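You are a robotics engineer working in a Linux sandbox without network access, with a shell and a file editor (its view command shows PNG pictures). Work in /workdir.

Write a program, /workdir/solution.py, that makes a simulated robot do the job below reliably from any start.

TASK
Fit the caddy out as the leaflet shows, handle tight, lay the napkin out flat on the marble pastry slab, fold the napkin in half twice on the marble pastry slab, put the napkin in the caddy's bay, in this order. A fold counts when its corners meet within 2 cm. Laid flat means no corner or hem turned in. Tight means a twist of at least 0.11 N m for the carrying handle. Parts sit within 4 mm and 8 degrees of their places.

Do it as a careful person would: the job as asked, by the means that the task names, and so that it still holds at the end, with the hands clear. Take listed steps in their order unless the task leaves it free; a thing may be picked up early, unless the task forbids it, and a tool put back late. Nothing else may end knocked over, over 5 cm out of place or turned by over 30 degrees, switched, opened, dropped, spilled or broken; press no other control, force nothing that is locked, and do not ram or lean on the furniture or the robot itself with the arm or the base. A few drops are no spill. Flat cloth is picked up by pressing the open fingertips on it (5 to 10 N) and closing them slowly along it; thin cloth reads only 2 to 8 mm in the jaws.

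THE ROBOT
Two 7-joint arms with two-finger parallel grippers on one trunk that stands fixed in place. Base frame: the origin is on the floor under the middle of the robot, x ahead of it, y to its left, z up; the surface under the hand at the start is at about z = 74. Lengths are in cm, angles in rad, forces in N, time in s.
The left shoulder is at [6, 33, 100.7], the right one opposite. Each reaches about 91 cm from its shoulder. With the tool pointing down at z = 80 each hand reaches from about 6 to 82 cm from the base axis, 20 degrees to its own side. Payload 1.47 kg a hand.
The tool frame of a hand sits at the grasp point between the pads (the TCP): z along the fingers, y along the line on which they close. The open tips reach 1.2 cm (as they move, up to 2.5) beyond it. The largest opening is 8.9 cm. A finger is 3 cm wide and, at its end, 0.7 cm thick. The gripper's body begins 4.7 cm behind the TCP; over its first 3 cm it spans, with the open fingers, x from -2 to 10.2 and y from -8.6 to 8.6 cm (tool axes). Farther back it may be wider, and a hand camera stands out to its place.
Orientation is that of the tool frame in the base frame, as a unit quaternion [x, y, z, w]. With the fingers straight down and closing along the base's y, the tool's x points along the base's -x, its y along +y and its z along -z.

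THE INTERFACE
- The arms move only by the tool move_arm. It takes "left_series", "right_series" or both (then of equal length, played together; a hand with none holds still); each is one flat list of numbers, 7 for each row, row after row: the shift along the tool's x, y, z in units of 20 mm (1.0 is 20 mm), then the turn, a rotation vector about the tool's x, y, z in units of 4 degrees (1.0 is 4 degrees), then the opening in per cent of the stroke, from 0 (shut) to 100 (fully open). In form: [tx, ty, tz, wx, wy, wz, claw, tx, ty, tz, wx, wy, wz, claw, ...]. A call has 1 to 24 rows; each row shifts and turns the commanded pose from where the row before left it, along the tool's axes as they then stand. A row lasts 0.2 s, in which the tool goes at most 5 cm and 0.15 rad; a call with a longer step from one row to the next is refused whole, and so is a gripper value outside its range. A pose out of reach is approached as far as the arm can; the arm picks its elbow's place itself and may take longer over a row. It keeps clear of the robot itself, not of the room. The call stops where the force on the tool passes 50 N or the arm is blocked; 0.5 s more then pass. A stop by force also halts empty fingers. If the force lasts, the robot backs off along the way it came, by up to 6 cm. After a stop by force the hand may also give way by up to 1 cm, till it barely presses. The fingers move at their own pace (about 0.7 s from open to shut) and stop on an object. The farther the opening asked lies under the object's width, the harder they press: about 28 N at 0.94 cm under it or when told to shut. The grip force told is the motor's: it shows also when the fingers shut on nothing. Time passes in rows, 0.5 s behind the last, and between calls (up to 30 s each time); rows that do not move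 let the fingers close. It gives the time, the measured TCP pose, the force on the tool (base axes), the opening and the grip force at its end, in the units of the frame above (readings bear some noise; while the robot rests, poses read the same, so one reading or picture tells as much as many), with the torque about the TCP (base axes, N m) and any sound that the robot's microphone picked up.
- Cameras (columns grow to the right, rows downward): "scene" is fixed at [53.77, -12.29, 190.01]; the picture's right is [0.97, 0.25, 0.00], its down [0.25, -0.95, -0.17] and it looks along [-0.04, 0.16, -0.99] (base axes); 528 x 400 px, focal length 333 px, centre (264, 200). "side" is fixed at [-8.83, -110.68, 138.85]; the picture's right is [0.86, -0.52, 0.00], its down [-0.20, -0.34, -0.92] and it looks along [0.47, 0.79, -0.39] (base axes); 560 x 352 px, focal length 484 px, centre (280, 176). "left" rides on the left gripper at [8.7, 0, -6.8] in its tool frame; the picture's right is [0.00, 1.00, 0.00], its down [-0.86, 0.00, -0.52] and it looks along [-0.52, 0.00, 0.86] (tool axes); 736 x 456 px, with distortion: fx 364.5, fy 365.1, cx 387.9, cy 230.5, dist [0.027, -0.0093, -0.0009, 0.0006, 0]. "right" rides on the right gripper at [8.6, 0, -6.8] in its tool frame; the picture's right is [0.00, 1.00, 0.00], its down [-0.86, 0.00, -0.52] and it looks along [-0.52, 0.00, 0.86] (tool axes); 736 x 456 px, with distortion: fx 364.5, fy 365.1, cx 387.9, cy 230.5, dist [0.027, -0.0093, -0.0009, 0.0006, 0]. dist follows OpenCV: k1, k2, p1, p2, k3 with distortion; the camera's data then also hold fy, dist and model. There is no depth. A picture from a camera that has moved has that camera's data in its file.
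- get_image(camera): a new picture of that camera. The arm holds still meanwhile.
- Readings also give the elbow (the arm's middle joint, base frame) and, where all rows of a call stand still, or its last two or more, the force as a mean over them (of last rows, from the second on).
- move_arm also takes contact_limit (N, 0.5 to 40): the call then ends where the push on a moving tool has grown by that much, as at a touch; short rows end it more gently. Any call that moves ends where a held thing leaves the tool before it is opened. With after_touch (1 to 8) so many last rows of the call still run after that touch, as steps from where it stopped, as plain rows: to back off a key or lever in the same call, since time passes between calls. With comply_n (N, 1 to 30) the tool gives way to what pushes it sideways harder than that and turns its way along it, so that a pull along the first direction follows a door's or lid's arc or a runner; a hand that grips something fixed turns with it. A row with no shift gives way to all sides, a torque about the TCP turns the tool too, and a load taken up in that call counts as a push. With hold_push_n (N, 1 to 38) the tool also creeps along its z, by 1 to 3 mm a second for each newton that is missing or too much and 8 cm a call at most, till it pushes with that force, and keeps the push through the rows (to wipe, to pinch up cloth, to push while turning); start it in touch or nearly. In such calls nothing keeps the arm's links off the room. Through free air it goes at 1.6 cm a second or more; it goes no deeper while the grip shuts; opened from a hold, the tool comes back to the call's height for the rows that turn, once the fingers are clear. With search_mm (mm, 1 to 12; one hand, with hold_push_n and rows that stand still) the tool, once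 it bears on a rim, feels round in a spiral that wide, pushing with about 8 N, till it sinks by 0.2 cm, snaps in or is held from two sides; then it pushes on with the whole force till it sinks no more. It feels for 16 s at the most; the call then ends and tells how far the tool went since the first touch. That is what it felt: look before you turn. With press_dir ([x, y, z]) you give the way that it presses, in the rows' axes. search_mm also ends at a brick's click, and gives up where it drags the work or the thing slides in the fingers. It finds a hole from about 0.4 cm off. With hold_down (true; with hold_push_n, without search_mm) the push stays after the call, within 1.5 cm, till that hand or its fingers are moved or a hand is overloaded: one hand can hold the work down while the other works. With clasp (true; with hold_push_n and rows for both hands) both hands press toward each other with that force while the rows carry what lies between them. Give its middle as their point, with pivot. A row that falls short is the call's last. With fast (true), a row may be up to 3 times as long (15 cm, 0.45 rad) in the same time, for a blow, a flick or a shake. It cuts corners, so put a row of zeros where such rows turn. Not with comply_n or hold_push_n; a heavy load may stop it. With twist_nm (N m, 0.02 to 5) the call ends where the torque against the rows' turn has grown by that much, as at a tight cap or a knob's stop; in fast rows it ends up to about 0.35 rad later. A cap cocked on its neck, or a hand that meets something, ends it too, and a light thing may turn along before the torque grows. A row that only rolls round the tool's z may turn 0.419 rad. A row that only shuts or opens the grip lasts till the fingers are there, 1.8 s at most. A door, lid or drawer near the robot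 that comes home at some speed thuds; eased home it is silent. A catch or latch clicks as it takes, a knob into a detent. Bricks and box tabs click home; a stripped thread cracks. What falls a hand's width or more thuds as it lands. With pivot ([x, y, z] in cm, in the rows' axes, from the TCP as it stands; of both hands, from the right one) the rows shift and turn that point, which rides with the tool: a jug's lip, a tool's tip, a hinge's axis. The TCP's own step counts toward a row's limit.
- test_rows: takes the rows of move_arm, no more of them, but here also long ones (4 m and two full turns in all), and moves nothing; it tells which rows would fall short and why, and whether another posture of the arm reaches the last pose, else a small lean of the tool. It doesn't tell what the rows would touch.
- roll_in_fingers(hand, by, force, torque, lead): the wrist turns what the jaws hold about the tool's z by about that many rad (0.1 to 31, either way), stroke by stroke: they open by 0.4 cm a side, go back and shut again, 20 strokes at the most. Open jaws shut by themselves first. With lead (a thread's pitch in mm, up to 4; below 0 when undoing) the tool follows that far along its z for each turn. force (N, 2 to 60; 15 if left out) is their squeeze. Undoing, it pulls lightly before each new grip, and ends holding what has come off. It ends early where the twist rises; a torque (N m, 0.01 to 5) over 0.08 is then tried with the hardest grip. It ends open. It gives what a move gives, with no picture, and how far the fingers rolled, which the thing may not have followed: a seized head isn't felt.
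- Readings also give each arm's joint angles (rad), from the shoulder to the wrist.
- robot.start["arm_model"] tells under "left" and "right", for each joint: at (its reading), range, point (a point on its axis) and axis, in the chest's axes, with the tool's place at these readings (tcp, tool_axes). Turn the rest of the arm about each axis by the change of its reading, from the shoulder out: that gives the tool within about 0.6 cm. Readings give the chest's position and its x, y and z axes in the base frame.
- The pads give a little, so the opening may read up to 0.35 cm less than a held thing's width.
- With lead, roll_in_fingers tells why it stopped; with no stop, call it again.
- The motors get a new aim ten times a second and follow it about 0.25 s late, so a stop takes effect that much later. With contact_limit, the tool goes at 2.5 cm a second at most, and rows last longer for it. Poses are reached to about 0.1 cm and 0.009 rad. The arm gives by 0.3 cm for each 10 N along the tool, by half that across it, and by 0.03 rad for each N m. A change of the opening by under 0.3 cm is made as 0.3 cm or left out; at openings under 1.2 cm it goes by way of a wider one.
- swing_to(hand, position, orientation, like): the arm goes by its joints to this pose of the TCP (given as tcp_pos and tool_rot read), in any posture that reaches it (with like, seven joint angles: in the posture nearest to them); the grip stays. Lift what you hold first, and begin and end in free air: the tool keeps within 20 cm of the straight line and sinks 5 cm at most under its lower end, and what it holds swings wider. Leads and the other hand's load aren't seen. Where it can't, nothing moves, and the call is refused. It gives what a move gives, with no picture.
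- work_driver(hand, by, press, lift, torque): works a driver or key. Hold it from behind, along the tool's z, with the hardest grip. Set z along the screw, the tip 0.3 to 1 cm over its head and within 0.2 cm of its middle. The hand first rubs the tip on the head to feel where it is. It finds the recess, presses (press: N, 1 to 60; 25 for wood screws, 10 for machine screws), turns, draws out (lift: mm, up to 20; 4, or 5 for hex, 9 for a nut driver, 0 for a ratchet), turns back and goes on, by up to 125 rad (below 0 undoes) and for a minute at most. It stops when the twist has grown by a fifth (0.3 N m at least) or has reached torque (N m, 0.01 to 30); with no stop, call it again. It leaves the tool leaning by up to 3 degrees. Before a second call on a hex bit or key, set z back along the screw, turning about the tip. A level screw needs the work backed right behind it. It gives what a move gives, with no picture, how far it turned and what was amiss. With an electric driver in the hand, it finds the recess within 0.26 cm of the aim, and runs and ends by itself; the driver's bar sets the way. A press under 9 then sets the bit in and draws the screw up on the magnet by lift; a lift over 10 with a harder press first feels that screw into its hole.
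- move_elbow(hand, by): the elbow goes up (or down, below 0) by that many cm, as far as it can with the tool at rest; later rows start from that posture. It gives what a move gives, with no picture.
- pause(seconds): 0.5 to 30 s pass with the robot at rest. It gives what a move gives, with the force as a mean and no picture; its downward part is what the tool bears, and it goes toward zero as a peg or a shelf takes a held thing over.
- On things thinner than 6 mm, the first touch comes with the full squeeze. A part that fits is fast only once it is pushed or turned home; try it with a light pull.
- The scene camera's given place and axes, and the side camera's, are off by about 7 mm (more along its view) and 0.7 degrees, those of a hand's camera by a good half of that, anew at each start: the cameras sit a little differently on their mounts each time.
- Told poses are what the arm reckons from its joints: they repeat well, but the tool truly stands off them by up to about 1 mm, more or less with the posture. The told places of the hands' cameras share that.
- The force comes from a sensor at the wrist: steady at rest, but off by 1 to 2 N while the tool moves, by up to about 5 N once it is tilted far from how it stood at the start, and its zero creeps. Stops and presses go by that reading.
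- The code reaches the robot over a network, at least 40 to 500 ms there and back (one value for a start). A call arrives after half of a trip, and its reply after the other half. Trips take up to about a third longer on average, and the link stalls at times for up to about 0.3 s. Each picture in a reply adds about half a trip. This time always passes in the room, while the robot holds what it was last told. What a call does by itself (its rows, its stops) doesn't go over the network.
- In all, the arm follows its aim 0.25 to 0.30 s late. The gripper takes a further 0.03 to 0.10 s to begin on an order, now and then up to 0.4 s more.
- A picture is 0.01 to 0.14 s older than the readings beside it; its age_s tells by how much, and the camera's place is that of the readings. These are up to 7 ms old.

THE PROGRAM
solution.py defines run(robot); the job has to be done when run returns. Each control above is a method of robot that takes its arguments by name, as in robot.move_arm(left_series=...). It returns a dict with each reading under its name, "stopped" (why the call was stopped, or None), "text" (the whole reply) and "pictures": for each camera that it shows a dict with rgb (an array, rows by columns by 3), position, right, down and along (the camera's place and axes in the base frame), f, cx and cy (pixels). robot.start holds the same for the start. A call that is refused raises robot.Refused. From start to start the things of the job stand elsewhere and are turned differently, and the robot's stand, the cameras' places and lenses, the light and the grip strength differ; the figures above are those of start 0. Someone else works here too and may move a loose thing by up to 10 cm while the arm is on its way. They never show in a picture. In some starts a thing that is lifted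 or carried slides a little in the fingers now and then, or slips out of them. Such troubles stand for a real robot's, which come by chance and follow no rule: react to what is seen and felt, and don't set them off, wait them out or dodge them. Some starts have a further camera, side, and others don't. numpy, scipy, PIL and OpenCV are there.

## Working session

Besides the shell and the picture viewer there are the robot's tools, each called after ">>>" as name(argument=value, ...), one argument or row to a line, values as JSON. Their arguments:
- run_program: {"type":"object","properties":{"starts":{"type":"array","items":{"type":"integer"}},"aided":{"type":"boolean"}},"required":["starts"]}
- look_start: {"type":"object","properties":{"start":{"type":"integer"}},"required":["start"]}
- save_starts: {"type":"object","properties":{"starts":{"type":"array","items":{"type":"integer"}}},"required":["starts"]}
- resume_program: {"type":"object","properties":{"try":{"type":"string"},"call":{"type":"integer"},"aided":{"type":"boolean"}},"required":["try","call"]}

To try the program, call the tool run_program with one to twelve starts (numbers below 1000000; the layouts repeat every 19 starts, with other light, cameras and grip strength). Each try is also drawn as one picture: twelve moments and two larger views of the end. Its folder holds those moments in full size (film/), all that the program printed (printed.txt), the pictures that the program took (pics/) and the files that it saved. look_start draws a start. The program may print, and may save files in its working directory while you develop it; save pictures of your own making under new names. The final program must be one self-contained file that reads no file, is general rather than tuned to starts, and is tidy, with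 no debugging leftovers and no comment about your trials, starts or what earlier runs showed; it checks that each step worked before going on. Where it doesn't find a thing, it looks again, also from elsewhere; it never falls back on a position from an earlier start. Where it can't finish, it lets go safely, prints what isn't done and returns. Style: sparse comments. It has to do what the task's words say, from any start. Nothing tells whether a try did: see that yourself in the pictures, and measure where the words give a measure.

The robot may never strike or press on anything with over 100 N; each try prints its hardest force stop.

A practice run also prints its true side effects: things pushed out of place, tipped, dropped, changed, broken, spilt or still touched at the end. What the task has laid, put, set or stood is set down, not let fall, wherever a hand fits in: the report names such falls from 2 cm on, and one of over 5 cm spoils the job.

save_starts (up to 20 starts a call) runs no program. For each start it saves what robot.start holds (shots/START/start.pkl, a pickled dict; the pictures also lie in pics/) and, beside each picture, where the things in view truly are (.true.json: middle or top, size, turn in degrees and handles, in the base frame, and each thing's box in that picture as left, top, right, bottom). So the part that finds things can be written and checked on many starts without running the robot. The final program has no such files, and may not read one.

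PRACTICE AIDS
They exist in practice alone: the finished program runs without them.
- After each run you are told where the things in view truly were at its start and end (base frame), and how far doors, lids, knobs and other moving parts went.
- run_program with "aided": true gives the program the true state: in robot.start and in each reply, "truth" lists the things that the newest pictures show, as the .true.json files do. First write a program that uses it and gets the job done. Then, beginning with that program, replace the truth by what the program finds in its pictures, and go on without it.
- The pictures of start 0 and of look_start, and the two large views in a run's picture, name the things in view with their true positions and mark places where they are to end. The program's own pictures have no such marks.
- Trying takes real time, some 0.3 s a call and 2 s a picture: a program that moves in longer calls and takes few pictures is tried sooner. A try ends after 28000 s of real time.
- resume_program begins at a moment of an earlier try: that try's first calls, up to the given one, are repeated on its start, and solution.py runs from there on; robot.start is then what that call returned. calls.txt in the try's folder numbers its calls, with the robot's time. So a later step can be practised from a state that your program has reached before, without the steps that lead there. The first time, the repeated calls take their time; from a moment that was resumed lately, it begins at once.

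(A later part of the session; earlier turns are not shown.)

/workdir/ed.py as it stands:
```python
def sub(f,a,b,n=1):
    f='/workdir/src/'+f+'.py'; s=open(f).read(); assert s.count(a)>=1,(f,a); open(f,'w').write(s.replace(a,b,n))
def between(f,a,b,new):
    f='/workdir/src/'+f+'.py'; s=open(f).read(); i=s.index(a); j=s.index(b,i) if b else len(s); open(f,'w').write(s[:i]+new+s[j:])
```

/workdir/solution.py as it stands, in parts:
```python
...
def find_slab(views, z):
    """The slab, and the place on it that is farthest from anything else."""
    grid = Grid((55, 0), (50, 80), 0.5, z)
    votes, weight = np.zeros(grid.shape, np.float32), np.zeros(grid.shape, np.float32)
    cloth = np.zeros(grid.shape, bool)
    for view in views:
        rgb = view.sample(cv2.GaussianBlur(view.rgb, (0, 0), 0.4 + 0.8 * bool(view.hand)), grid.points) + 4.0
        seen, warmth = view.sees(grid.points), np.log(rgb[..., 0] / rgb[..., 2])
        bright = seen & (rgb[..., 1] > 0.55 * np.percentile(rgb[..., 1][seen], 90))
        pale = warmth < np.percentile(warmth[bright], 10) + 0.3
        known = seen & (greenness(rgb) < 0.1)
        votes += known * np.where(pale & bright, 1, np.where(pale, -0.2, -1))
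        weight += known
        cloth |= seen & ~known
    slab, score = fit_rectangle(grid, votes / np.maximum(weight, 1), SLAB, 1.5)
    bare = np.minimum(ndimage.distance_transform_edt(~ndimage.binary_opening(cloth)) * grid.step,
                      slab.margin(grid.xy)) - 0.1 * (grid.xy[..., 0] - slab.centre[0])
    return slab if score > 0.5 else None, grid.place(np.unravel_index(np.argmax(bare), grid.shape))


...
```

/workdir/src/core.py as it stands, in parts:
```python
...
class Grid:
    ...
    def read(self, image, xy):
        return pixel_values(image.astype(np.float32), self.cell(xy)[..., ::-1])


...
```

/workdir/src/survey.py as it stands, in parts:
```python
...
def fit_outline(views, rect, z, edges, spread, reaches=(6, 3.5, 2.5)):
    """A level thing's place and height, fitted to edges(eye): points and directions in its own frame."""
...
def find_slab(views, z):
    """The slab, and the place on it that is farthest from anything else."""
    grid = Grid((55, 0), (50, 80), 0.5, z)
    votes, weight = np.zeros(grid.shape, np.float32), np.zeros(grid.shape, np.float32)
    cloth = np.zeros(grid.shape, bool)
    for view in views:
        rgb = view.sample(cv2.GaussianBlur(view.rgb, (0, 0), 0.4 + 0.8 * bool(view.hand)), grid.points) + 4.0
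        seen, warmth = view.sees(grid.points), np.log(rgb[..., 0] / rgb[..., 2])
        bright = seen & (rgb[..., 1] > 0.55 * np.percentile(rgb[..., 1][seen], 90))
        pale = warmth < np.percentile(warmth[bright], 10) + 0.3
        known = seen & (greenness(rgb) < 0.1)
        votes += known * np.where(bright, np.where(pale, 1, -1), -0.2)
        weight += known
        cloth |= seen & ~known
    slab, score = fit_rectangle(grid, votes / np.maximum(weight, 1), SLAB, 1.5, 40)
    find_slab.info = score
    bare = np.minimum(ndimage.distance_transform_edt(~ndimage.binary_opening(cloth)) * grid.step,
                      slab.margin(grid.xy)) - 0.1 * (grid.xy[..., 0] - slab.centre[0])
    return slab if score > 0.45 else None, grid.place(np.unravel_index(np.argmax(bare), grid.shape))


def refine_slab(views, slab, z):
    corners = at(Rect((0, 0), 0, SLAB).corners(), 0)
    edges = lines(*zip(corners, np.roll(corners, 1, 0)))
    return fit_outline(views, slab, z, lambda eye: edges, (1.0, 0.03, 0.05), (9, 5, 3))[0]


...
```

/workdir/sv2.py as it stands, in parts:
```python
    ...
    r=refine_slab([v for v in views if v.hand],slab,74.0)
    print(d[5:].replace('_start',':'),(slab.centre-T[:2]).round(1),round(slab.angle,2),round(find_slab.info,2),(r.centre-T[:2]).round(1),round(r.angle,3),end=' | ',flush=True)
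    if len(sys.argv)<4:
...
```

View /tmp/a.png

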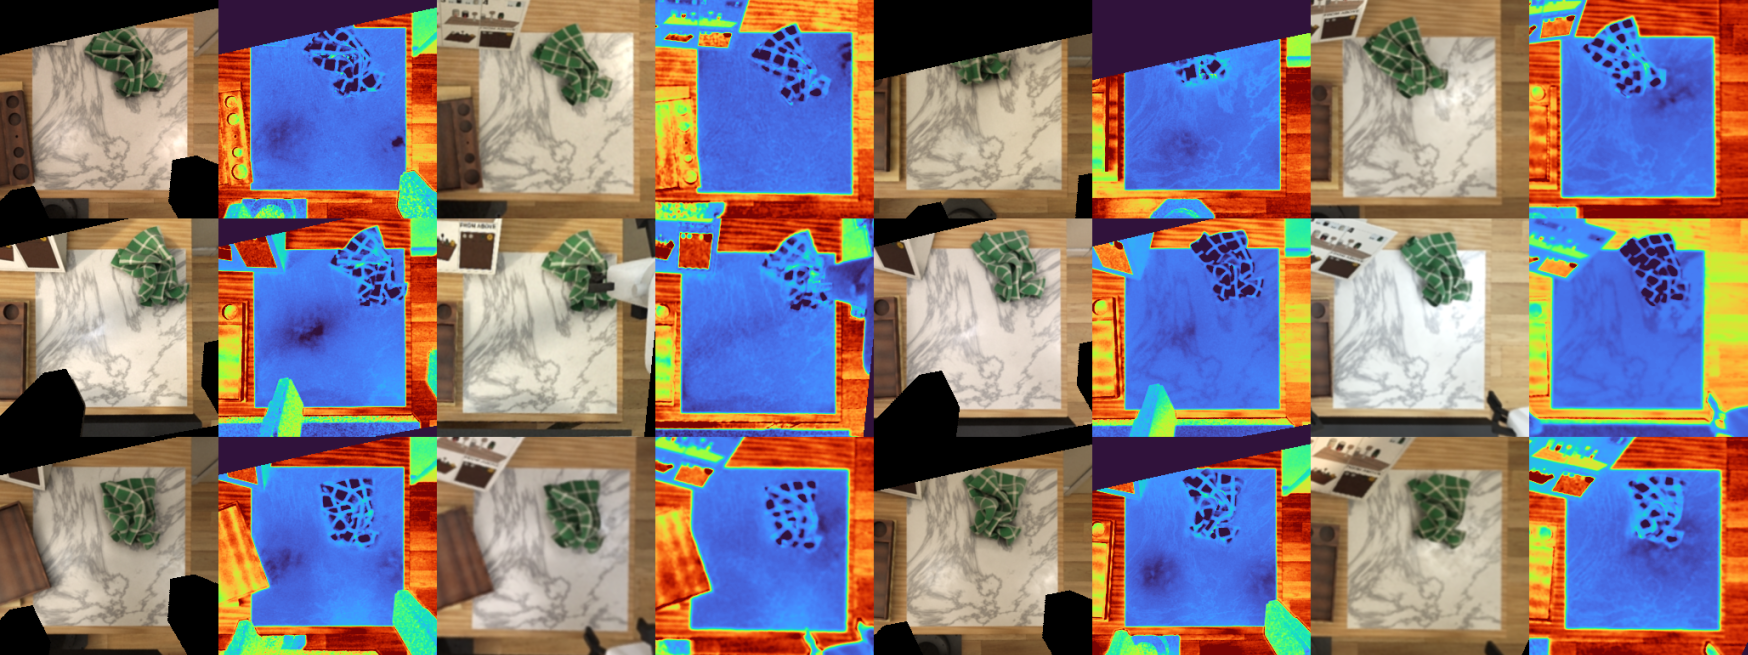

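```bash
cd /workdir; python3 - <<'E'
import sys; sys.path.insert(0,'/workdir')
from ed import *
f='survey'
sub(f,"np.where(bright, np.where(pale, 1, -1), -0.2)","np.where(pale & bright, 1, np.where(pale, -0.2, -1))")
sub(f,"    return fit_outline(views, slab, z, lambda eye: edges, (1.0, 0.03, 0.05), (9, 5, 3))[0]","    return fit_outline(views, find_slab(views, z)[0] or slab, z, lambda eye: edges, (1.0, 0.03, 0.05), (8, 5, 3))[0]")
sub(f,"slab if score > 0.45 else None","slab if score > 0.5 else None")
s=open('sv2.py').read().replace("round(find_slab.info,2),","round(find_slab.info,2),(find_slab([v for v in views if v.hand],74.)[0].centre-T[:2]).round(1),"); open('sv2.py','w').write(s)
E
python3 sv2.py '061_start*' '060_start2*' '060_start3*' '060_start4*' '060_start7*' '060_start69' '011_start*' | tr '|' '\n' | paste - - 
```

```text
011:22 [-0.5 -3.5] 0.0 0.73 [-0.5  0. ] [-0.   0.1] 0.0 	 011:24 [-2.  0.] -0.02 0.83 [0. 0.] [ 0.1 -0. ] 0.0 
 011:32 [-1.5  1.5] -0.02 0.7 [0. 0.] [ 0.  -0.2] -0.001 	 011:36 [-1.  -0.5] 0.0 0.76 [0. 0.] [ 0.1 -0. ] 0.004 
 011:44 [0.5 0.5] 0.02 0.72 [0. 0.] [-0.1 -0.1] 0.001 	 011:45 [-0.5  0. ] 0.0 0.82 [-0.5  0. ] [-0.1  0.2] 0.002 
 011:56 [-0.5  0.5] 0.02 0.85 [0. 0.] [0.  0.2] -0.002 	 011:63 [ 0.5 -0.5] -0.02 0.72 [0. 0.] [0.1 0.1] -0.0 
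 060:22 [-0.5 -3.5] 0.0 0.74 [-0.5  0. ] [-0.   0.1] 0.0 	 060:26 [0.  0.5] -0.02 0.84 [0. 0.] [-0.  0.] 0.001 
 060:37 [-1.  0.] 0.0 0.87 [0. 0.] [0.1 0. ] 0.0 	 060:44 [0.5 0.5] 0.02 0.72 [0. 0.] [-0.1  0. ] 0.0 
 060:69 [ 1.5 -0.5] 0.02 0.79 [0.5 0. ] [0.2 0.1] 0.002 	 060:72 [0. 0.] -0.02 0.73 [ 0.5 -0.5] [ 0.2 -0.4] 0.004 
 060:73 [ 0.5 -1. ] 0.02 0.7 [0.  0.5] [0.1 0.1] -0.0 	 061:57 [-1.  -0.5] 0.02 0.79 [0. 0.] [0.1 0. ] 0.001 
 061:58 [0. 0.] 0.02 0.73 [0. 0.] [ 0. -0.] 0.001 	 061:59 [-0.5  0. ] -0.02 0.72 [0. 0.] [-0.   0.1] -0.001 
 061:60 [ 0.  -0.5] 0.0 0.71 [0. 0.] [ 0.1 -0.1] 0.001 	 061:61 [-0.5  1. ] 0.0 0.72 [0. 0.] [ 0.  -0.1] 0.003 
 061:62 [ 0.5 -0.5] 0.02 0.82 [0. 0.] [ 0.1 -0. ] 0.001 	 061:63 [ 0.5 -0.5] -0.02 0.74 [0. 0.] [-0.   0.1] -0.0 
 061:64 [-1.5  0. ] -0.02 0.81 [0. 0.] [0.1 0.1] -0.001 	 061:65 [-0.5  0. ] 0.02 0.82 [0. 0.] [0.  0.1] 0.0 
 061:66 [-0.5 -1. ] 0.02 0.65 [0. 0.] [0.  0.1] -0.002 	 061:67 [-0.5 -2. ] -0.02 0.69 [0. 0.] [ 0.2 -0. ] -0.001 
 061:68 [-1.  -1.5] -0.02 0.77 [0. 0.] [0.2 0.1] 0.001 	 
```

```bash
cd /workdir; wc -l src/*.py; cat c.sh f.sh build.sh; cat src/exp12.py
```

```text
   701 src/cloth_do.py
   439 src/cloth_do_044.py
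   531 src/cloth_do_056.py
   578 src/cloth_do_058.py
   634 src/cloth_do_060.py
   209 src/cloth_see.py
   433 src/core.py
    34 src/dbg.py
    31 src/dbgc.py
    17 src/e1.py
    32 src/exp1.py
    28 src/exp10.py
    38 src/exp11.py
    38 src/exp12.py
    16 src/exp2.py
    13 src/exp3.py
    47 src/exp4.py
     9 src/exp5.py
    21 src/exp6.py
    19 src/exp7.py
    34 src/exp8.py
    18 src/exp9.py
    17 src/main.py
   354 src/old_cloth_do.py
   434 src/parts_do.py
   236 src/parts_see.py
    14 src/res.py
   187 src/room.py
   166 src/survey.py
    83 src/xl.py
   162 src/xlib.py
  5573 total
./build.sh core survey room parts_see parts_do cloth_see cloth_do dbg dbgc exp7 exp12
./build.sh core survey room parts_see parts_do cloth_see cloth_do main dbg dbgc exp11
#!/bin/bash
cd /workdir; : > solution.py
for f in "$@"; do cat src/$f.py >> solution.py; printf '\n\n' >> solution.py; done
python3 - <<'P'
s=open('/workdir/solution.py').read().rstrip()+'\n'
open('/workdir/solution.py','w').write(s); compile(s,'solution.py','exec')
P

CAP = 620
def corners_now(self):
    return np.array(TRUTH['napkin']['own_corners'])
def truth_gap(self, cloth, place, out):
    q = corners_now(self)
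    q = q[np.argsort(np.linalg.norm(q[:, :2] - place, axis=1))[:2 * len(self.spines)]]
    gap = max(norm(a - b) for a, b in itertools.combinations(q, 2))
    log(self.rig, 'GAP', NPIC[0], len(self.spines), gap, 'place', place, 'out', out, 'spines', self.spines, 'q', np.round(at(Rect(place, bearing(out) - np.pi / 4).local(q), q[:, 2] - 74), 1))
    return gap
Napkin.gap = truth_gap
ORDER = [None]
def lower_hem(self, seam):
    for hand in HANDS: self.rig.look(hand)
    q = corners_now(self); order = np.argsort(q[:, 2]); local = seam.local(q)
    ORDER[0] = [i for pair in (order[:2], order[2:]) for i in sorted(pair, key=lambda i: local[i, 1])]
    a, b = q[ORDER[0][:2], :2]
    log(self.rig, 'HEM', NPIC[0], seam.centre, np.degrees(seam.angle), np.round(at(local, q[:, 2] - 74)[ORDER[0]], 1))
    found = Rect((a + b) / 2, bearing(b - a) - np.pi / 2)
    return found if norm(found.centre - seam.centre) < 7 and abs(wrap(found.angle - seam.angle)) < 0.3 else seam
Napkin.lower_hem = lower_hem
def released(self, hold, frame):
    if hold.kind in ('half', 'hem', 'fold'):
        self.rig.picture('right'); q = corners_now(self)
        local = at(Rect(frame.world((hold.sense * hold.depth, 0)), frame.angle + np.pi * (hold.sense < 0)).local(q), q[:, 2] - 74)
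        local = local[ORDER[0]] if hold.kind == 'half' else local[np.argsort(local[:, 0])]
        log(self.rig, 'RELEASED', NPIC[0], hold.kind, hold.sense, hold.tag[0], np.round(local, 1))
Napkin.released = released
_advance = Napkin.advance
HALVES = [0]
def advance(self, cloth):
    t = self.rig.state['time_s']
    if t > CAP + 120 * len(self.spines): raise Failed('time cap')
    if len(self.spines) == 1 and t < 330 and not self.juts(cloth):
        log(self.rig, 'FORCED', [self.gap(cloth, *corner) for corner in self.open_corners(cloth)])
        return self.unfold(cloth)
    return _advance(self, cloth)
Napkin.advance = advance
```

```bash
cd /workdir; cat src/cloth_do.py
```

```text
# ---------------------------------------------------------------- handling the napkin

LOOSE = 25.0
INSET = 2.2
RIDGE_LEANS = np.linspace(-0.36, 0.36, 7)
PINNING = -0.02
JUT, GAP, FACE = 2.35, 0.5, 1.2
VARIANTS = {"C": dict(bite=3.4, width=4.0, tilt=0.022), "F": dict(bite=6.0, width=6.5, tilt=0.013),
            "G": dict(bite=5.8, width=5.0, tilt=0.0, ironed=True), "U": dict(bite=5.6, pinned=False)}


class Hold:
    """A way to set fingers down across an edge of the napkin, of one hand or of two that stand `span` apart.

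    The inner finger stands `bite` inside the edge when the jaws are `width` open; pinned, it stays there as they move.
    The frame lies between the shut fingertips, with x outward. The cloth is drawn along x (sense 1) or against it
    (sense -1, which turns it over). A tilt lowers the outer finger.
    """

    def __init__(self, kind, edge, out, bite, width=4.0, pinned=True, tilt=0.0, span=0.0, sense=1, tilts=(), ironed=False):
        self.kind, self.depth = kind, bite - (not pinned) * width / 2
        self.frame = Rect(edge - self.depth * out, bearing(out))
        self.points = np.array([(0, span / 2), (0, -span / 2)] if span else [(0, 0)], float)
        self.width, self.pinned, self.span, self.sense = width, pinned, span, sense
        self.tilts, self.by_faces = dict(enumerate((tilt, *tilts))), bool(tilts)
        self.ironed = ironed and sense > 0
        self.tag = bite, width, pinned, tilt

    def spreading(self, outline, needs):
        """Notes the outline that the lay should give, and the pairs of places that the next step will need."""
        self.outline = np.multiply(outline, (self.sense, 1.0))
        self.needs = [np.multiply(pairs, (self.sense, 1.0)) for pairs in needs]
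        self.hang = abs(self.outline[:, 0]).max()
        return self

    def like(self, other):
        return (self.kind == other.kind and norm(self.frame.centre - other.frame.centre) < 4
                and abs(wrap(self.frame.angle - other.frame.angle)) < 0.4)


def sheet(front, aside=0.0):
    return Rect((front - SIDE / 2, aside), 0, (SIDE, SIDE)).corners()


def whole(hold, front):
    """A hold that leaves the whole napkin open, with its leading hem at `front`."""
    a, b, c, d = Rect((front - SIDE / 2, 0), 0, [SIDE - 7] * 2).corners()
    return hold.spreading(sheet(front), [[(a, b), (c, d)], [(b, c), (d, a)]])


def by_tip(place, out, depth, sense):
    end = depth - SIDE * math.sqrt(2)
    return Hold("tip", place, out, depth + 2.3, 4.6, False, 0.004, sense=sense).spreading(
        [(depth, 0), (end + 17, 16), (end, 0), (end + 17, -16)],
        [[[(end + 3, 0), (end + 13, 10 * side)] for side in (-1, 1)]])


def by_hem(hem, sense, pinch, inset=INSET):
    span = min(hem.length, SIDE) - 2 * inset
    hold = Hold("hem" if hem.length > SIDE - 3.5 else "part", hem.ends.mean(0), -hem.inward, span=span, sense=sense, **pinch)
    front = pinch["bite"] - 0.4
    if hold.kind == "hem":
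        return whole(hold, front)
    side = 1 if hem.corner[1] > hem.corner[0] else -1
    near = side * (span / 2 + inset)
    return hold.spreading(sheet(front, near - side * SIDE / 2), [[[(front - INSET, near), (front - SIDE + INSET, near)]]])


def by_faces(kind, brink, edge, length, sense, tilts):
    """A hold on the part of the folded napkin that juts out over the brink, `length` from the given edge."""
    end = edge.ends.mean(0) + length * edge.inward
    return Hold(kind, end, edge.inward, brink.local(end)[0] - GAP, 5.5, -math.cos(FACE), FACE, sense=sense, tilts=tilts)


def facing(cloth, way):
    """The edge from which the cloth stretches in that way."""
    return max(cloth.edges, key=lambda edge: edge.inward @ way)


def by_stroke(place, out, bite, beyond, span=0.0):
    return [(-short, Hold("stroke", place, out, bite, min(bite + beyond, 8.4) - short, tilt=PINNING, span=span))
            for short in (0, 1, 2)]


def ways_to_spread(cloth, depth, pinch):
    """Holds that may open the napkin further, each with its worth."""
    for sense in (1, -1):
        for hem in cloth.hems:
            if hem.length > 13:
                worth = 20 + 5 * sum(hem.corner) if hem.length > SIDE - 3.5 else 0.55 * hem.length - 1 + 3 * sum(hem.corner)
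                yield worth, by_hem(hem, sense, pinch)
        for likeness, place, out in cloth.tips():
            yield 5 * likeness + 0.3 * (norm(place - cloth.centre) - 20), by_tip(place, out, depth, sense)


def ways_to_turn(cloth, flip, pinch, inset):
    """Holds that lay the nearly open napkin anew, by a hem with few dents."""
    dents = np.array([depth for depth, _, _ in cloth.dents] * 2)
    for index, edge in enumerate(cloth.edges):
        for sense in (1, -1):
            gaps = np.linalg.norm(cloth.outline[:, None] - np.linspace(*edge.ends, 7)[1:-1], axis=-1).min(0)
            yield (26 + 5 * sense * (-1 if flip else 1) - 0.75 * dents[3 * index:3 * index + 4].sum() - 2 * gaps.max(),
                   by_hem(edge, sense, pinch if sense > 0 else VARIANTS["C"], inset))


class Napkin:
    """Lays the napkin out, folds it twice and stows it; a look after each move tells how far it has come.

    A path is a list of (frame of the hold, height of the fingertips, key); the hands' leans are chosen at whole keys.
    """

    def __init__(self, rig, room, slab, fitter):
        self.rig, self.room, self.slab, self.fitter = rig, room, slab, fitter
        self.table = Rect(slab.centre + (4, 4), slab.angle, slab.size + 8)
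        self.centre, self.spines = slab.centre + (10, 0), []
        self.idle, self.widest, self.dented, self.held = 0, 0.0, np.inf, np.zeros(2)
        self.chance, self.eases, self.barred = np.random.default_rng(int(1000 * rig.table)), {}, []
        self.tip_depth = self.chance.choice([4.2, 5.8])

    @property
    def caddy(self):
        return self.fitter.caddy

    @property
    def bay(self):
        return Rect(self.caddy.world(BAY_CENTRE), self.caddy.angle, BAY)

    def floor(self, xy):
        return self.rig.table + (CADDY_TOP - BAY_DEPTH) * (self.caddy.margin(xy) > 0)

    def look(self):
        rig, slab = self.rig, self.slab
        height = 42 if self.spines else 52
        for spot in (self.centre, slab.centre, self.bay.centre, slab.centre + (20, 0), slab.centre + (20, 30)):
            hand, other = HANDS[::1 if spot[1] > 8 else -1]
            self.room.park(other)
            views, aim, cloth = [], spot, None
            while len(views) < 3 and (cloth is None or len(cloth.cut)):
                out = ray(rig.outward(hand, aim))
                views.append(self.room.view(hand, aim + 4 * out, height, -4 * out))
                try:
                    cloth = Cloth(views, spot, self.floor(spot) + 0.2 + 0.25 * len(self.spines), slab)
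                except Failed:
                    break
                spot = self.centre = cloth.centre
                aim = (spot + cloth.cut.mean(0)) / 2 if len(cloth.cut) else spot
            if hand == "left":
                self.room.park(hand)
            if cloth:
                return cloth
        raise Failed("the napkin was not found")

    # -------- planning

    def grips(self, hold, hands, frame, z):
        """Fingertips, heading and wrist angle of each hand when the hold stands at `frame`."""
        grips = {}
        for hand, (point, side) in hands.items():
            before, tips = hold.frame.world(point), at(frame.world(point), z)
            start, spin = hold.frame.angle + side, wrap(frame.angle - hold.frame.angle)
            outward = self.rig.outward(hand, before)
            wrist = wrap(start - outward) + spin - wrap(self.rig.outward(hand, tips) - outward)
            grips[hand] = tips, start + spin, wrist
        return grips

    def posture(self, hold, hands, frame, z, key=0):
        """The room left and the hands' axes. On the table the fingers lean only along the edge."""
        height = z - self.floor(frame.centre)
        down, out = height < 0.1, ray(frame.angle)

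        def leans(hand, tips, heading):
            away, ways = ray(self.rig.outward(hand, tips)), np.outer(RIDGE_LEANS, ray(heading))
            if hold.by_faces and (down or hold.kind == "fold"):
                ways = np.zeros((1, 2))
            elif not down:
                ways = np.concatenate([ways, np.outer(np.linspace(0.1, 0.2 + 0.07 * min(height, 15), 6), away)])
            # Under load the arm sags so that the finger nearer to its shoulder bears more.
            ways = ways - (hold.tilts.get(key, down * hold.ironed * PINNING) + down * 0.007 * out @ away) * out
            return np.stack([np.linalg.norm(ways, axis=1), np.arctan2(ways[:, 1], ways[:, 0])], 1)

        frame = Rect(frame.centre + down * hold.pinned * hold.width / 2 * out, frame.angle)
        return self.room.postures(self.grips(hold, hands, frame, z), leans, finger_shape(hold.width if down else 1.5),
                                  5.0 if height < 5 else 0.5)

    def shares(self, hold):
        """The ways to share out a hold among the hands as (room left, hands), best first."""
        ways = [dict(zip(hands, zip(hold.points, sides))) for hands in itertools.permutations(HANDS[::-1], len(hold.points))
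                for sides in itertools.product((np.pi / 2, -np.pi / 2), repeat=len(hands))]
        ways = [(self.posture(hold, hands, hold.frame, self.floor(hold.frame.centre))[0], hands) for hands in ways]
        return sorted(ways, key=lambda way: -way[0])

    def ease(self, first, second):
        """How well the hands can take hold at two places."""
        key = frozenset(map(tuple, np.round([first, second])))
        if key not in self.eases:
            hold = Hold("", (first + second) / 2, across(unit(first - second)), 2, pinned=False, span=norm(first - second))
            self.eases[key] = self.shares(hold)[0][0] - 2.5 * unit(first - second)[0] ** 2
        return self.eases[key]

    def goals(self, hold):
        """Frames at which a hold may end so that the napkin lies well, each with its merit."""
        exact, drawn = hold.kind in ("hem", "slide"), hold.kind != "slide"
        area, least, ample = (self.slab, 2.5, 3.0) if exact else (self.table, 0.0, 3.5)
        middle, back = hold.outline.mean(0), np.array([-hold.sense * drawn, 0])
        rim = np.concatenate(np.linspace(hold.outline, np.roll(hold.outline, 1, 0), 4, False))
        passed = np.concatenate([rim, rim + 2.5 * back])
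        places = self.slab.centre + lattice(*[np.arange(-14.5, 14.6, 1.0)] * 2)
        for angle in self.slab.angle + np.radians(np.arange(0, 360, 90 if exact else 15)):
            turned, spin = Rect((0, 0), angle), abs(wrap(angle - hold.frame.angle))
            if spin > (1.9 if drawn else 0.8):
                continue
            centres = places - turned.world(middle)
            swept = at(centres[:, None] + turned.world(passed), self.rig.table)
            room = np.min([area.margin(centres[:, None] + turned.world(hold.outline)).min(1) - least,
                           self.table.margin(centres[:, None] + turned.world(hold.points + (hold.hang + 5) * back)).min(1) - 3.5,
                           self.room.distance(swept).min(1) - 0.1, -self.caddy.margin(swept).max(1) - 1.5], 0)
            merit = (np.sqrt(np.clip(room, 0, ample)) - 0.2 * spin
                     - 0.1 * np.linalg.norm(places - self.rig.shoulder["left"][:2], axis=1))
            merit[room < 0] = -np.inf
            for _ in range(10 if exact else 4):
                best = np.argmax(merit)
                if merit[best] > -np.inf:
                    goal = Rect(centres[best], angle)
                    ease = max(min(self.ease(*goal.world(pair)) for pair in pairs) for pairs in hold.needs)
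                    yield 6 + merit[best] + max(ease, -5), goal
                merit[np.linalg.norm(places - places[best], axis=1) < (1.8 if exact else 3.0)] = -np.inf

    def lays(self, hold):
        """Paths that hang the napkin up and draw it out on the slab."""
        return [(merit, self.drawn_out(hold, goal)) for merit, goal in self.goals(hold)]

    def hung_up(self, hold, frame, height):
        """The path that takes the hold to a height over the table at `frame`."""
        source = self.floor(hold.frame.centre)
        over = source > self.rig.table
        shift, spin = frame.centre - hold.frame.centre, wrap(frame.angle - hold.frame.angle)
        return [(Rect(hold.frame.centre + ramp(t, 0.4 * over, 1) * shift, hold.frame.angle + ramp(t, 0.33, 1) * spin),
                 source + (self.rig.table + height + 4 * over - source) * ramp(t, 0, 0.6 - 0.2 * over), t)
                for t in np.linspace(0, 1, 11)[1:]]

    def along(self, goal, points):
        """A path from (distance ahead of the goal, height, key)."""
        return [(Rect(goal.world((ahead, 0)), goal.angle), self.rig.table + height, key) for ahead, height, key in points]

    def drawn_out(self, hold, goal):
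        run, top = hold.hang + 5, hold.hang + 2
        slope = np.array([(0, 3.2), (3, 4.2), (hold.hang - 4, hold.hang - 3), (run, top)]).T
        points = [(-hold.sense * left, np.interp(left, *slope), 2 - left / run)
                  for left in np.linspace(run, 0, math.ceil(run / 3) + 1)[1:]]
        if hold.ironed:
            points[-1:] = [(1.0, 2.2, 1.98), (0, 0, 2)]
        return self.hung_up(hold, Rect(goal.world((-hold.sense * run, 0)), goal.angle), top) + self.along(goal, points)

    def halvings(self, hold):
        """Paths that hang the napkin up, lay its lower half down turned over, and bring the held half back over it."""
        length, radius = SIDE - hold.depth, SIDE / 2 - hold.depth
        points = [(-1, length - 0.5, 1.2), (-5.5, length - 3, 1.4), (-12, length - 9.5, 1.6), (-18.5, length - 16, 1.8),
                  (-22.5, length - 17, 2), (-SIDE / 2, 0.93 * radius, 2.6)]
        points += [(0.93 * radius * math.cos(angle) - SIDE / 2, 0.93 * radius * math.sin(angle), key)
                   for angle, key in ((1.25, 3), (0.95, 3.3), (0.65, 3.6))]
        points = [(ahead + hold.depth, height, key) for ahead, height, key in points]
        points += [(-0.6, 3.6, 3.8), (1.0, 2.0, 3.9), (0, 0, 4)] if hold.ironed else [(-0.8, 3.8, 3.8), (0, 2.5, 4)]
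        for angle, place in itertools.product(self.slab.angle + np.array([0, np.pi]),
                                              self.slab.world(lattice(np.arange(-10, 11, 4), (-2, 0, 2)))):
            spin, goal = abs(wrap(angle - hold.frame.angle)), Rect(place + (SIDE / 4 - hold.depth) * ray(angle), angle)
            swept = at(goal.world(lattice(hold.depth + np.linspace(-18, 3, 6), np.linspace(-17.5, 17.5, 8))), self.rig.table)
            room = min(self.slab.margin(swept).min(), self.room.distance(swept).min() - 0.1, -self.caddy.margin(swept).max() - 1.5)
            if spin < 1.9 and room > 0:
                hanging = Rect(goal.world((hold.depth + 3.5, 0)), angle)
                yield (math.sqrt(min(room, 4)) - 0.2 * spin - 0.08 * abs(place[0] - 47) + 0.05 * place[1],
                       self.hung_up(hold, hanging, length + 2) + self.along(goal, points))
< truncated lines 272-433 >
...one, None, LOOSE) for hand in station} | {"rows": 3}])
            self.glide([self.leaving(station, way, 3, 4, LOOSE)], 2)

    def put_down(self):
        """Lowers what is still held until the fingers bear, and lets go."""
        rig = self.rig
        for hand in HANDS:
            position = rig.pose(hand)[0]
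            if rig.grip[hand] < 5 and rig.width(hand) > 0.06:
                with suppress(Halted):
                    rig.go(hand, (at(position, self.floor(position) + TIP + 3),), step=0.5, contact_limit=4)
        with suppress(Halted):
            self.let_go(np.zeros(2))

    def aim(self, hold, frame, stations):
        """Moves the end of a fold's path onto the hem that has come to lie on the slab."""
        seam = Rect(frame.world((hold.depth, 0)), frame.angle)
        found = self.lower_hem(seam)
        spin = turn(wrap(found.angle - seam.angle) * UP)
        return (Rect(found.world(seam.local(frame.centre)), found.angle),
                [{hand: (at(found.world(seam.local(position)), position[2]), spin @ axes)
                  for hand, (position, axes) in station.items()} for station in stations])

    def carry(self, hold, path, stations):
        """Pinches the cloth up and takes it along the path."""
        def upto(key):
            return next(i for i, point in enumerate(path, 2) if point[2] > key - 0.01)

        if hold.by_faces:
            self.grasp(hold, stations[0])
        else:
            self.rub([self.opened(hold, stations[0], width) for width in np.linspace(hold.width, 0, int(hold.width / 0.4))], 7)
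        hands, step, self.dented = list(stations[0]), 3.0 if hold.by_faces else 4.5, np.inf
        trial, hung, frame = 3 + (hold.kind == "stow"), upto(4 if hold.kind == "stow" else 1), path[-1][0]
        if self.holding(hold, hands):
            self.glide(stations[1:trial], step)
            if self.holding(hold, hands):
                self.glide(stations[trial:hung], step)
                if hold.kind != "fold":
                    self.rig.call("pause", seconds=1.0)
                step, rest = {"stow": 2.0, "half": 2.5}.get(hold.kind, step), stations[hung:]
                if hold.kind == "half":
                    self.glide(stations[hung:upto(3)], step)
                    frame, rest = self.aim(hold, frame, stations[upto(3) - 1:])
                self.glide(rest[:len(rest) - hold.ironed], step)
                self.holding(hold, hands)
                return self.finish(hold, frame, rest[-1])
            self.glide([{hand: (position + 2.5 * UP, axes) for hand, (position, axes) in station.items()}
                        for station in stations[trial - 2::-1]], step)
        self.let_go(np.zeros(2))

    def finish(self, hold, frame, station):
        """Lets go at the end of a path, and strokes out the edge that was held."""
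        way = hold.sense * ray(frame.angle)
        self.centre = frame.centre - {"half": 4, "fold": 5, "stow": 5, "tip": 20}.get(hold.kind, 14) * way
        carried = [hold.frame.axes @ spine * (hold.sense, 1) @ frame.axes for spine in self.spines]
        self.spines = {"half": [-way], "fold": self.spines + [-way], "stow": carried}.get(hold.kind, [])
        self.held = way * (hold.kind == "hem")
        self.barred.clear()
        if hold.ironed:
            there = Hold("stroke", frame.world((hold.depth, 0)), way, hold.depth)
            self.press([self.opened(there, station, width) for width in np.linspace(0, hold.width + 0.3, 11)], 5)
            self.lift_off(station)
        else:
            self.let_go(way)
        self.released(hold, frame)
        if hold.kind in ("hem", "half") and not hold.ironed:
            self.smooth(frame.centre + hold.depth * way, way, 7.8, 0.3, hold.span)
            self.released(hold, frame)

    def attempt(self, options, paths, action):
        """Does the best of the options; tells whether there was one."""
        t = time.process_time()
        plan = self.choose(options, paths)[1:]
        log_plan(self, plan, options, t)
        if plan:
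            try:
                action(*plan)
            except Halted as halt:
                log(self.rig, 'HALT', halt)
                self.barred.append(plan[0])
                self.put_down()
        return bool(plan)

    # -------- the steps

    def pinch(self, names):
        return VARIANTS[names[self.chance.integers(len(names))]]

    def spread(self, cloth, options=None):
        if options is None:
            bounds = np.prod(cv2.minAreaRect(cloth.outline.astype(np.float32))[1])
            stuck = 0.88 * bounds < cloth.area < 0.6 * SIDE ** 2 and self.idle % 2 == 0 or self.idle % 4 == 3
            options = [option for option in ways_to_spread(cloth, self.tip_depth, VARIANTS["C"])
                       if not stuck or option[1].kind == "tip"]
        options = [(worth + min(self.idle, 4) * self.chance.normal(), hold) for worth, hold in options]
        if not self.attempt(options, self.lays, self.carry):
            outs = [ray(angle) for angle in np.arange(0, 2 * np.pi, 0.7)]
            options = [(0, by_tip(cloth.outline[np.argmax(cloth.outline @ out)], out, 4.2, 1)) for out in outs]
            if not self.attempt(options, self.lays, self.carry):
                self.barred.clear()
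                self.shake_off()

    def shake_off(self):
        """Frees the hands of any cloth that has caught on them, over the slab."""
        rig = self.rig
        for hand in HANDS:
            self.room.park(OTHER[hand])
            spot = self.slab.world((0, 12 if hand == "left" else 0))
            heading = rig.outward(hand, spot)
            self.room.reach(hand, rig.in_reach(hand, at(spot, rig.table + 30), tool(heading)), 0)
            rig.go(hand, *[(*rig.in_reach(hand, at(spot, rig.table + height), tool(heading + spin, lean)), 0)
                           for height, spin, lean in ((12, 0, 0.8), (12, 1.5, 0), (12, -1.5, 0), (30, 0, 0))])

    def smooth(self, place, out, bite, beyond, span=0.0):
        """Strokes the cloth out toward a place on its edge, or toward two; tells whether there was room for it."""
        def still(hold):
            return [(0, [(hold.frame, self.floor(hold.frame.centre), 0)])]

        return (self.attempt(by_stroke(place, out, bite, beyond, span), still, self.stroke)
                or bool(span) and any([self.smooth(place + side * span * across(out), out, bite, beyond) for side in (-0.5, 0.5)]))

    def sliding(self, hold, goal):
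        way, spin = goal.centre - hold.frame.centre, wrap(goal.angle - hold.frame.angle)
        return [(Rect(hold.frame.centre + t * way, hold.frame.angle + t * spin), self.floor(goal.centre), t)
                for t in np.linspace(0, 1, math.ceil(max(norm(way) / 0.8, abs(spin) / 0.04)) + 2)[1:]]

    def shift(self, cloth):
        """Slides the open napkin to a better place on the slab, if there is one."""
        def paths(hold):
            return [(merit, path) for merit, goal in self.goals(hold) if len(path := self.sliding(hold, goal)) > 3]

        return self.attempt([(0, whole(Hold("slide", cloth.shape.centre, -edge.inward, 3.5, 7.0, False), SIDE / 2))
                             for edge in edges_of(cloth.shape)[:2]], paths, self.slide)

    def from_brink(self, cloth, length, holds, paths):
        """Slides the folded napkin until it juts out over the brink; when it does, carries it off by its faces."""
        brink = self.room.brink
        edge = facing(cloth, ray(brink.angle))
        way = unit(sum(np.sign(side.way @ edge.inward) * side.way for side in cloth.edges if abs(side.way @ edge.inward) > 0.7))
        edge = Hem(*(edge.ends.mean(0) + np.outer((1, -1), HALF / 2 * across(way))))
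        end = edge.ends.mean(0) + length * edge.inward
        jut, along = brink.local(end)
        log(self.rig, 'jut', jut, edge.inward @ brink.axes[1])
        if abs(jut - JUT) < 0.45 and abs(edge.inward @ brink.axes[1]) < 0.04:
            if self.attempt(holds(edge), lambda hold: paths(hold, edge), self.carry):
                return True
            places = [along + 4, along - 4]
        else:
            places = np.clip(along + np.array([0, 4, -4, 8, -8]), 11 - SLAB[0] / 2, SLAB[0] / 2 - 11)
        for place in places:
            there = Hem(*brink.world([(JUT - length, place + HALF / 2), (JUT - length, place - HALF / 2)]))
            if abs(place) < SLAB[0] / 2 - 10 and self.choose(holds(there), lambda hold: paths(hold, there))[1:]:
                goal = Rect(brink.world((JUT - 6, place)), brink.angle + np.pi / 2)
                hold = Hold("slide", end - 6 * edge.inward, across(edge.inward), 2.0, 4.0, False)
                return self.attempt([(0, hold)], lambda hold: [(0, self.sliding(hold, goal))], self.slide)
        return False

    def lay_out(self, cloth):
        """One move toward the napkin lying flat on the slab; when it does, the first fold."""
        depths = [depth for depth, _, _ in cloth.dents]
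        if cloth.area < 0.83 * SIDE ** 2 or max(depths) > 6:
            return self.spread(cloth)
        dents = sorted((dent for dent in cloth.dents if dent[0] > (1.0 if self.idle < 7 else 1.6)), key=lambda dent: -dent[0])
        dented, before = sum(depth for depth, _, _ in dents), self.dented
        astray = self.slab.margin(cloth.corners).min() < 0.2
        if dents and dented < min(before - 1.0, 7 + 5 * self.held.any()) and not (astray and len(dents) > 1):
            self.dented = dented
            if any([self.smooth(place, out, max(4.8, depth + 1.5), depth) for depth, place, out in dents[:3]]):
                return
        if dents or astray or not self.fold(cloth):
            flip = bool(dents) and before < np.inf and max(depths[::3]) > max(depths) - 0.3
            options = list(ways_to_turn(cloth, flip, self.pinch("CFG"), INSET))
            options = [(worth + min(self.idle, 3) * self.chance.normal(), hold) for worth, hold in options]
            self.attempt(options, self.lays, self.carry) or self.shift(cloth) or self.spread(cloth)

    def fold(self, cloth):
        pinch = self.pinch(FOLD1)
        return self.attempt([(-2 * edge.inward @ self.held, Hold("half", edge.ends.mean(0), -edge.inward, span=edge.length - 2 * INSET, **pinch))
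                             for edge in cloth.edges], self.halvings, self.carry)

    def fold_again(self, cloth):
        def holds(edge):
            return [(0, by_faces("fold", self.room.brink, edge, SIDE, -1, (0.35, 0, -0.25, -0.6)))]

        return self.from_brink(cloth, SIDE, holds, lambda hold, edge: self.arc(hold, edge, 0.4))

    def stow(self, cloth):
        def holds(edge):
            return [(4 * tilt, by_faces("stow", self.room.brink, edge, HALF, sense, (0.55, 0, 0, 0, sense * tilt / 2, sense * tilt)))
                    for tilt in (0.5, 0.25, 0, -0.2) for sense in (1, -1)]

        if self.juts(cloth):
            self.room.park("right")
            self.fitter.find_caddy()
        return self.from_brink(cloth, HALF, holds, lambda hold, edge: self.into_bay(hold))

    def tuck_in(self, cloth):
        """Slides the packet to the middle of the bay."""
        holds = [Hold("slide", cloth.shape.centre, edge.inward, 2.0, 4.0, False) for edge in cloth.edges[:2]]
        spin = wrap(4 * (self.bay.angle - cloth.shape.angle)) / 4
        return self.attempt([(0, hold) for hold in holds],
                            lambda hold: [(0, self.sliding(hold, Rect(self.bay.centre, hold.frame.angle + spin)))], self.slide)

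    def unfold(self, cloth):
        """Opens a fold that came out badly, if it can by the top layer's hem."""
        edge, once, self.spines = facing(cloth, self.spines[-1]), len(self.spines) == 1, []
        self.spread(cloth, [(30 + 3 * sense, by_hem(edge, sense, VARIANTS["U"], 4.5)) for sense in (1, -1)] if once else None)

    def juts(self, cloth):
        return self.room.brink.local(cloth.outline)[:, 0].max() > 0

    def misfit(self, cloth):
        """How far the outline is from that of a napkin folded as often as this one was."""
        long = [len(self.spines) == 1 and abs(edge.way @ self.spines[0]) < 0.7 for edge in cloth.edges]
        gaps = abs(np.array([edge.length for edge in cloth.edges]) - np.where(long, SIDE, HALF))
        return max(gaps.max(), max(dent[0] for dent in cloth.dents[::3]) - 0.3) - 2.5 * self.juts(cloth)

    def open_corners(self, cloth):
        """The corners of the outline at which the napkin's own corners lie, each with its way out."""
        corners = [(edge.ends[0], -unit(edge.inward + cloth.edges[index - 1].inward)) for index, edge in enumerate(cloth.edges)]
        return sorted(corners, key=lambda corner: corner[1] @ sum(self.spines))[:3 - len(self.spines)]

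    def mend(self, cloth):
        """Strokes out or undoes a fold whose corners do not meet; tells whether it had to."""
        flaws = [] if self.juts(cloth) else [(self.gap(cloth, *corner), *corner) for corner in self.open_corners(cloth)]
        fair, limit = MEETING[len(self.spines) - 1]
        worst, before = max((flaw[0] for flaw in flaws), default=0), self.dented
        self.dented = min(worst, before)
        if fair < worst < before - 0.3 and any([self.smooth(place, out, 6.0, -0.2) for gap, place, out in flaws if gap > fair]):
            return True
        if worst > limit:
            self.unfold(cloth)
        return worst > limit

    def advance(self, cloth):
        """Makes the next move; tells whether the napkin lies folded in the bay instead."""
        on_caddy = self.caddy.margin(cloth.outline).max() > 0
        while self.spines and (self.misfit(cloth) > 4 or on_caddy and (len(self.spines) == 1 or self.bay.margin(cloth.centre) < 3)):
            self.spines.pop()
        progress = cloth.area + 2 * SIDE ** 2 * len(self.spines)
        self.idle = 0 if progress > self.widest + 30 or progress < self.widest - 400 else self.idle + 1
        self.widest = max(self.widest, progress) if self.idle else progress
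        log(self.rig, 'STAGE', len(self.spines), self.idle, self.spines and self.misfit(cloth))
        if not self.spines:
            self.lay_out(cloth)
        elif self.idle > 12 or self.misfit(cloth) > 2.5:
            self.unfold(cloth)
        elif on_caddy and self.bay.margin(cloth.corners).min() < -0.5:
            self.tuck_in(cloth) or self.unfold(cloth)
        elif not self.mend(cloth):
            if on_caddy:
                return True
            (self.fold_again if len(self.spines) == 1 else self.stow)(cloth) or self.unfold(cloth)
        return False

    def do(self):
        for _ in range(MOVES):
            try:
                if self.advance(self.look()):
                    return
            except Halted:
                self.put_down()
        raise Failed("the napkin is not " + ("laid flat and folded", "folded a second time", "in the bay")[len(self.spines)])


MOVES, HALF = 70, 16.3
MEETING = (1.3, 1.8), (1.7, 2.0)
FOLD1 = "CFG"
```

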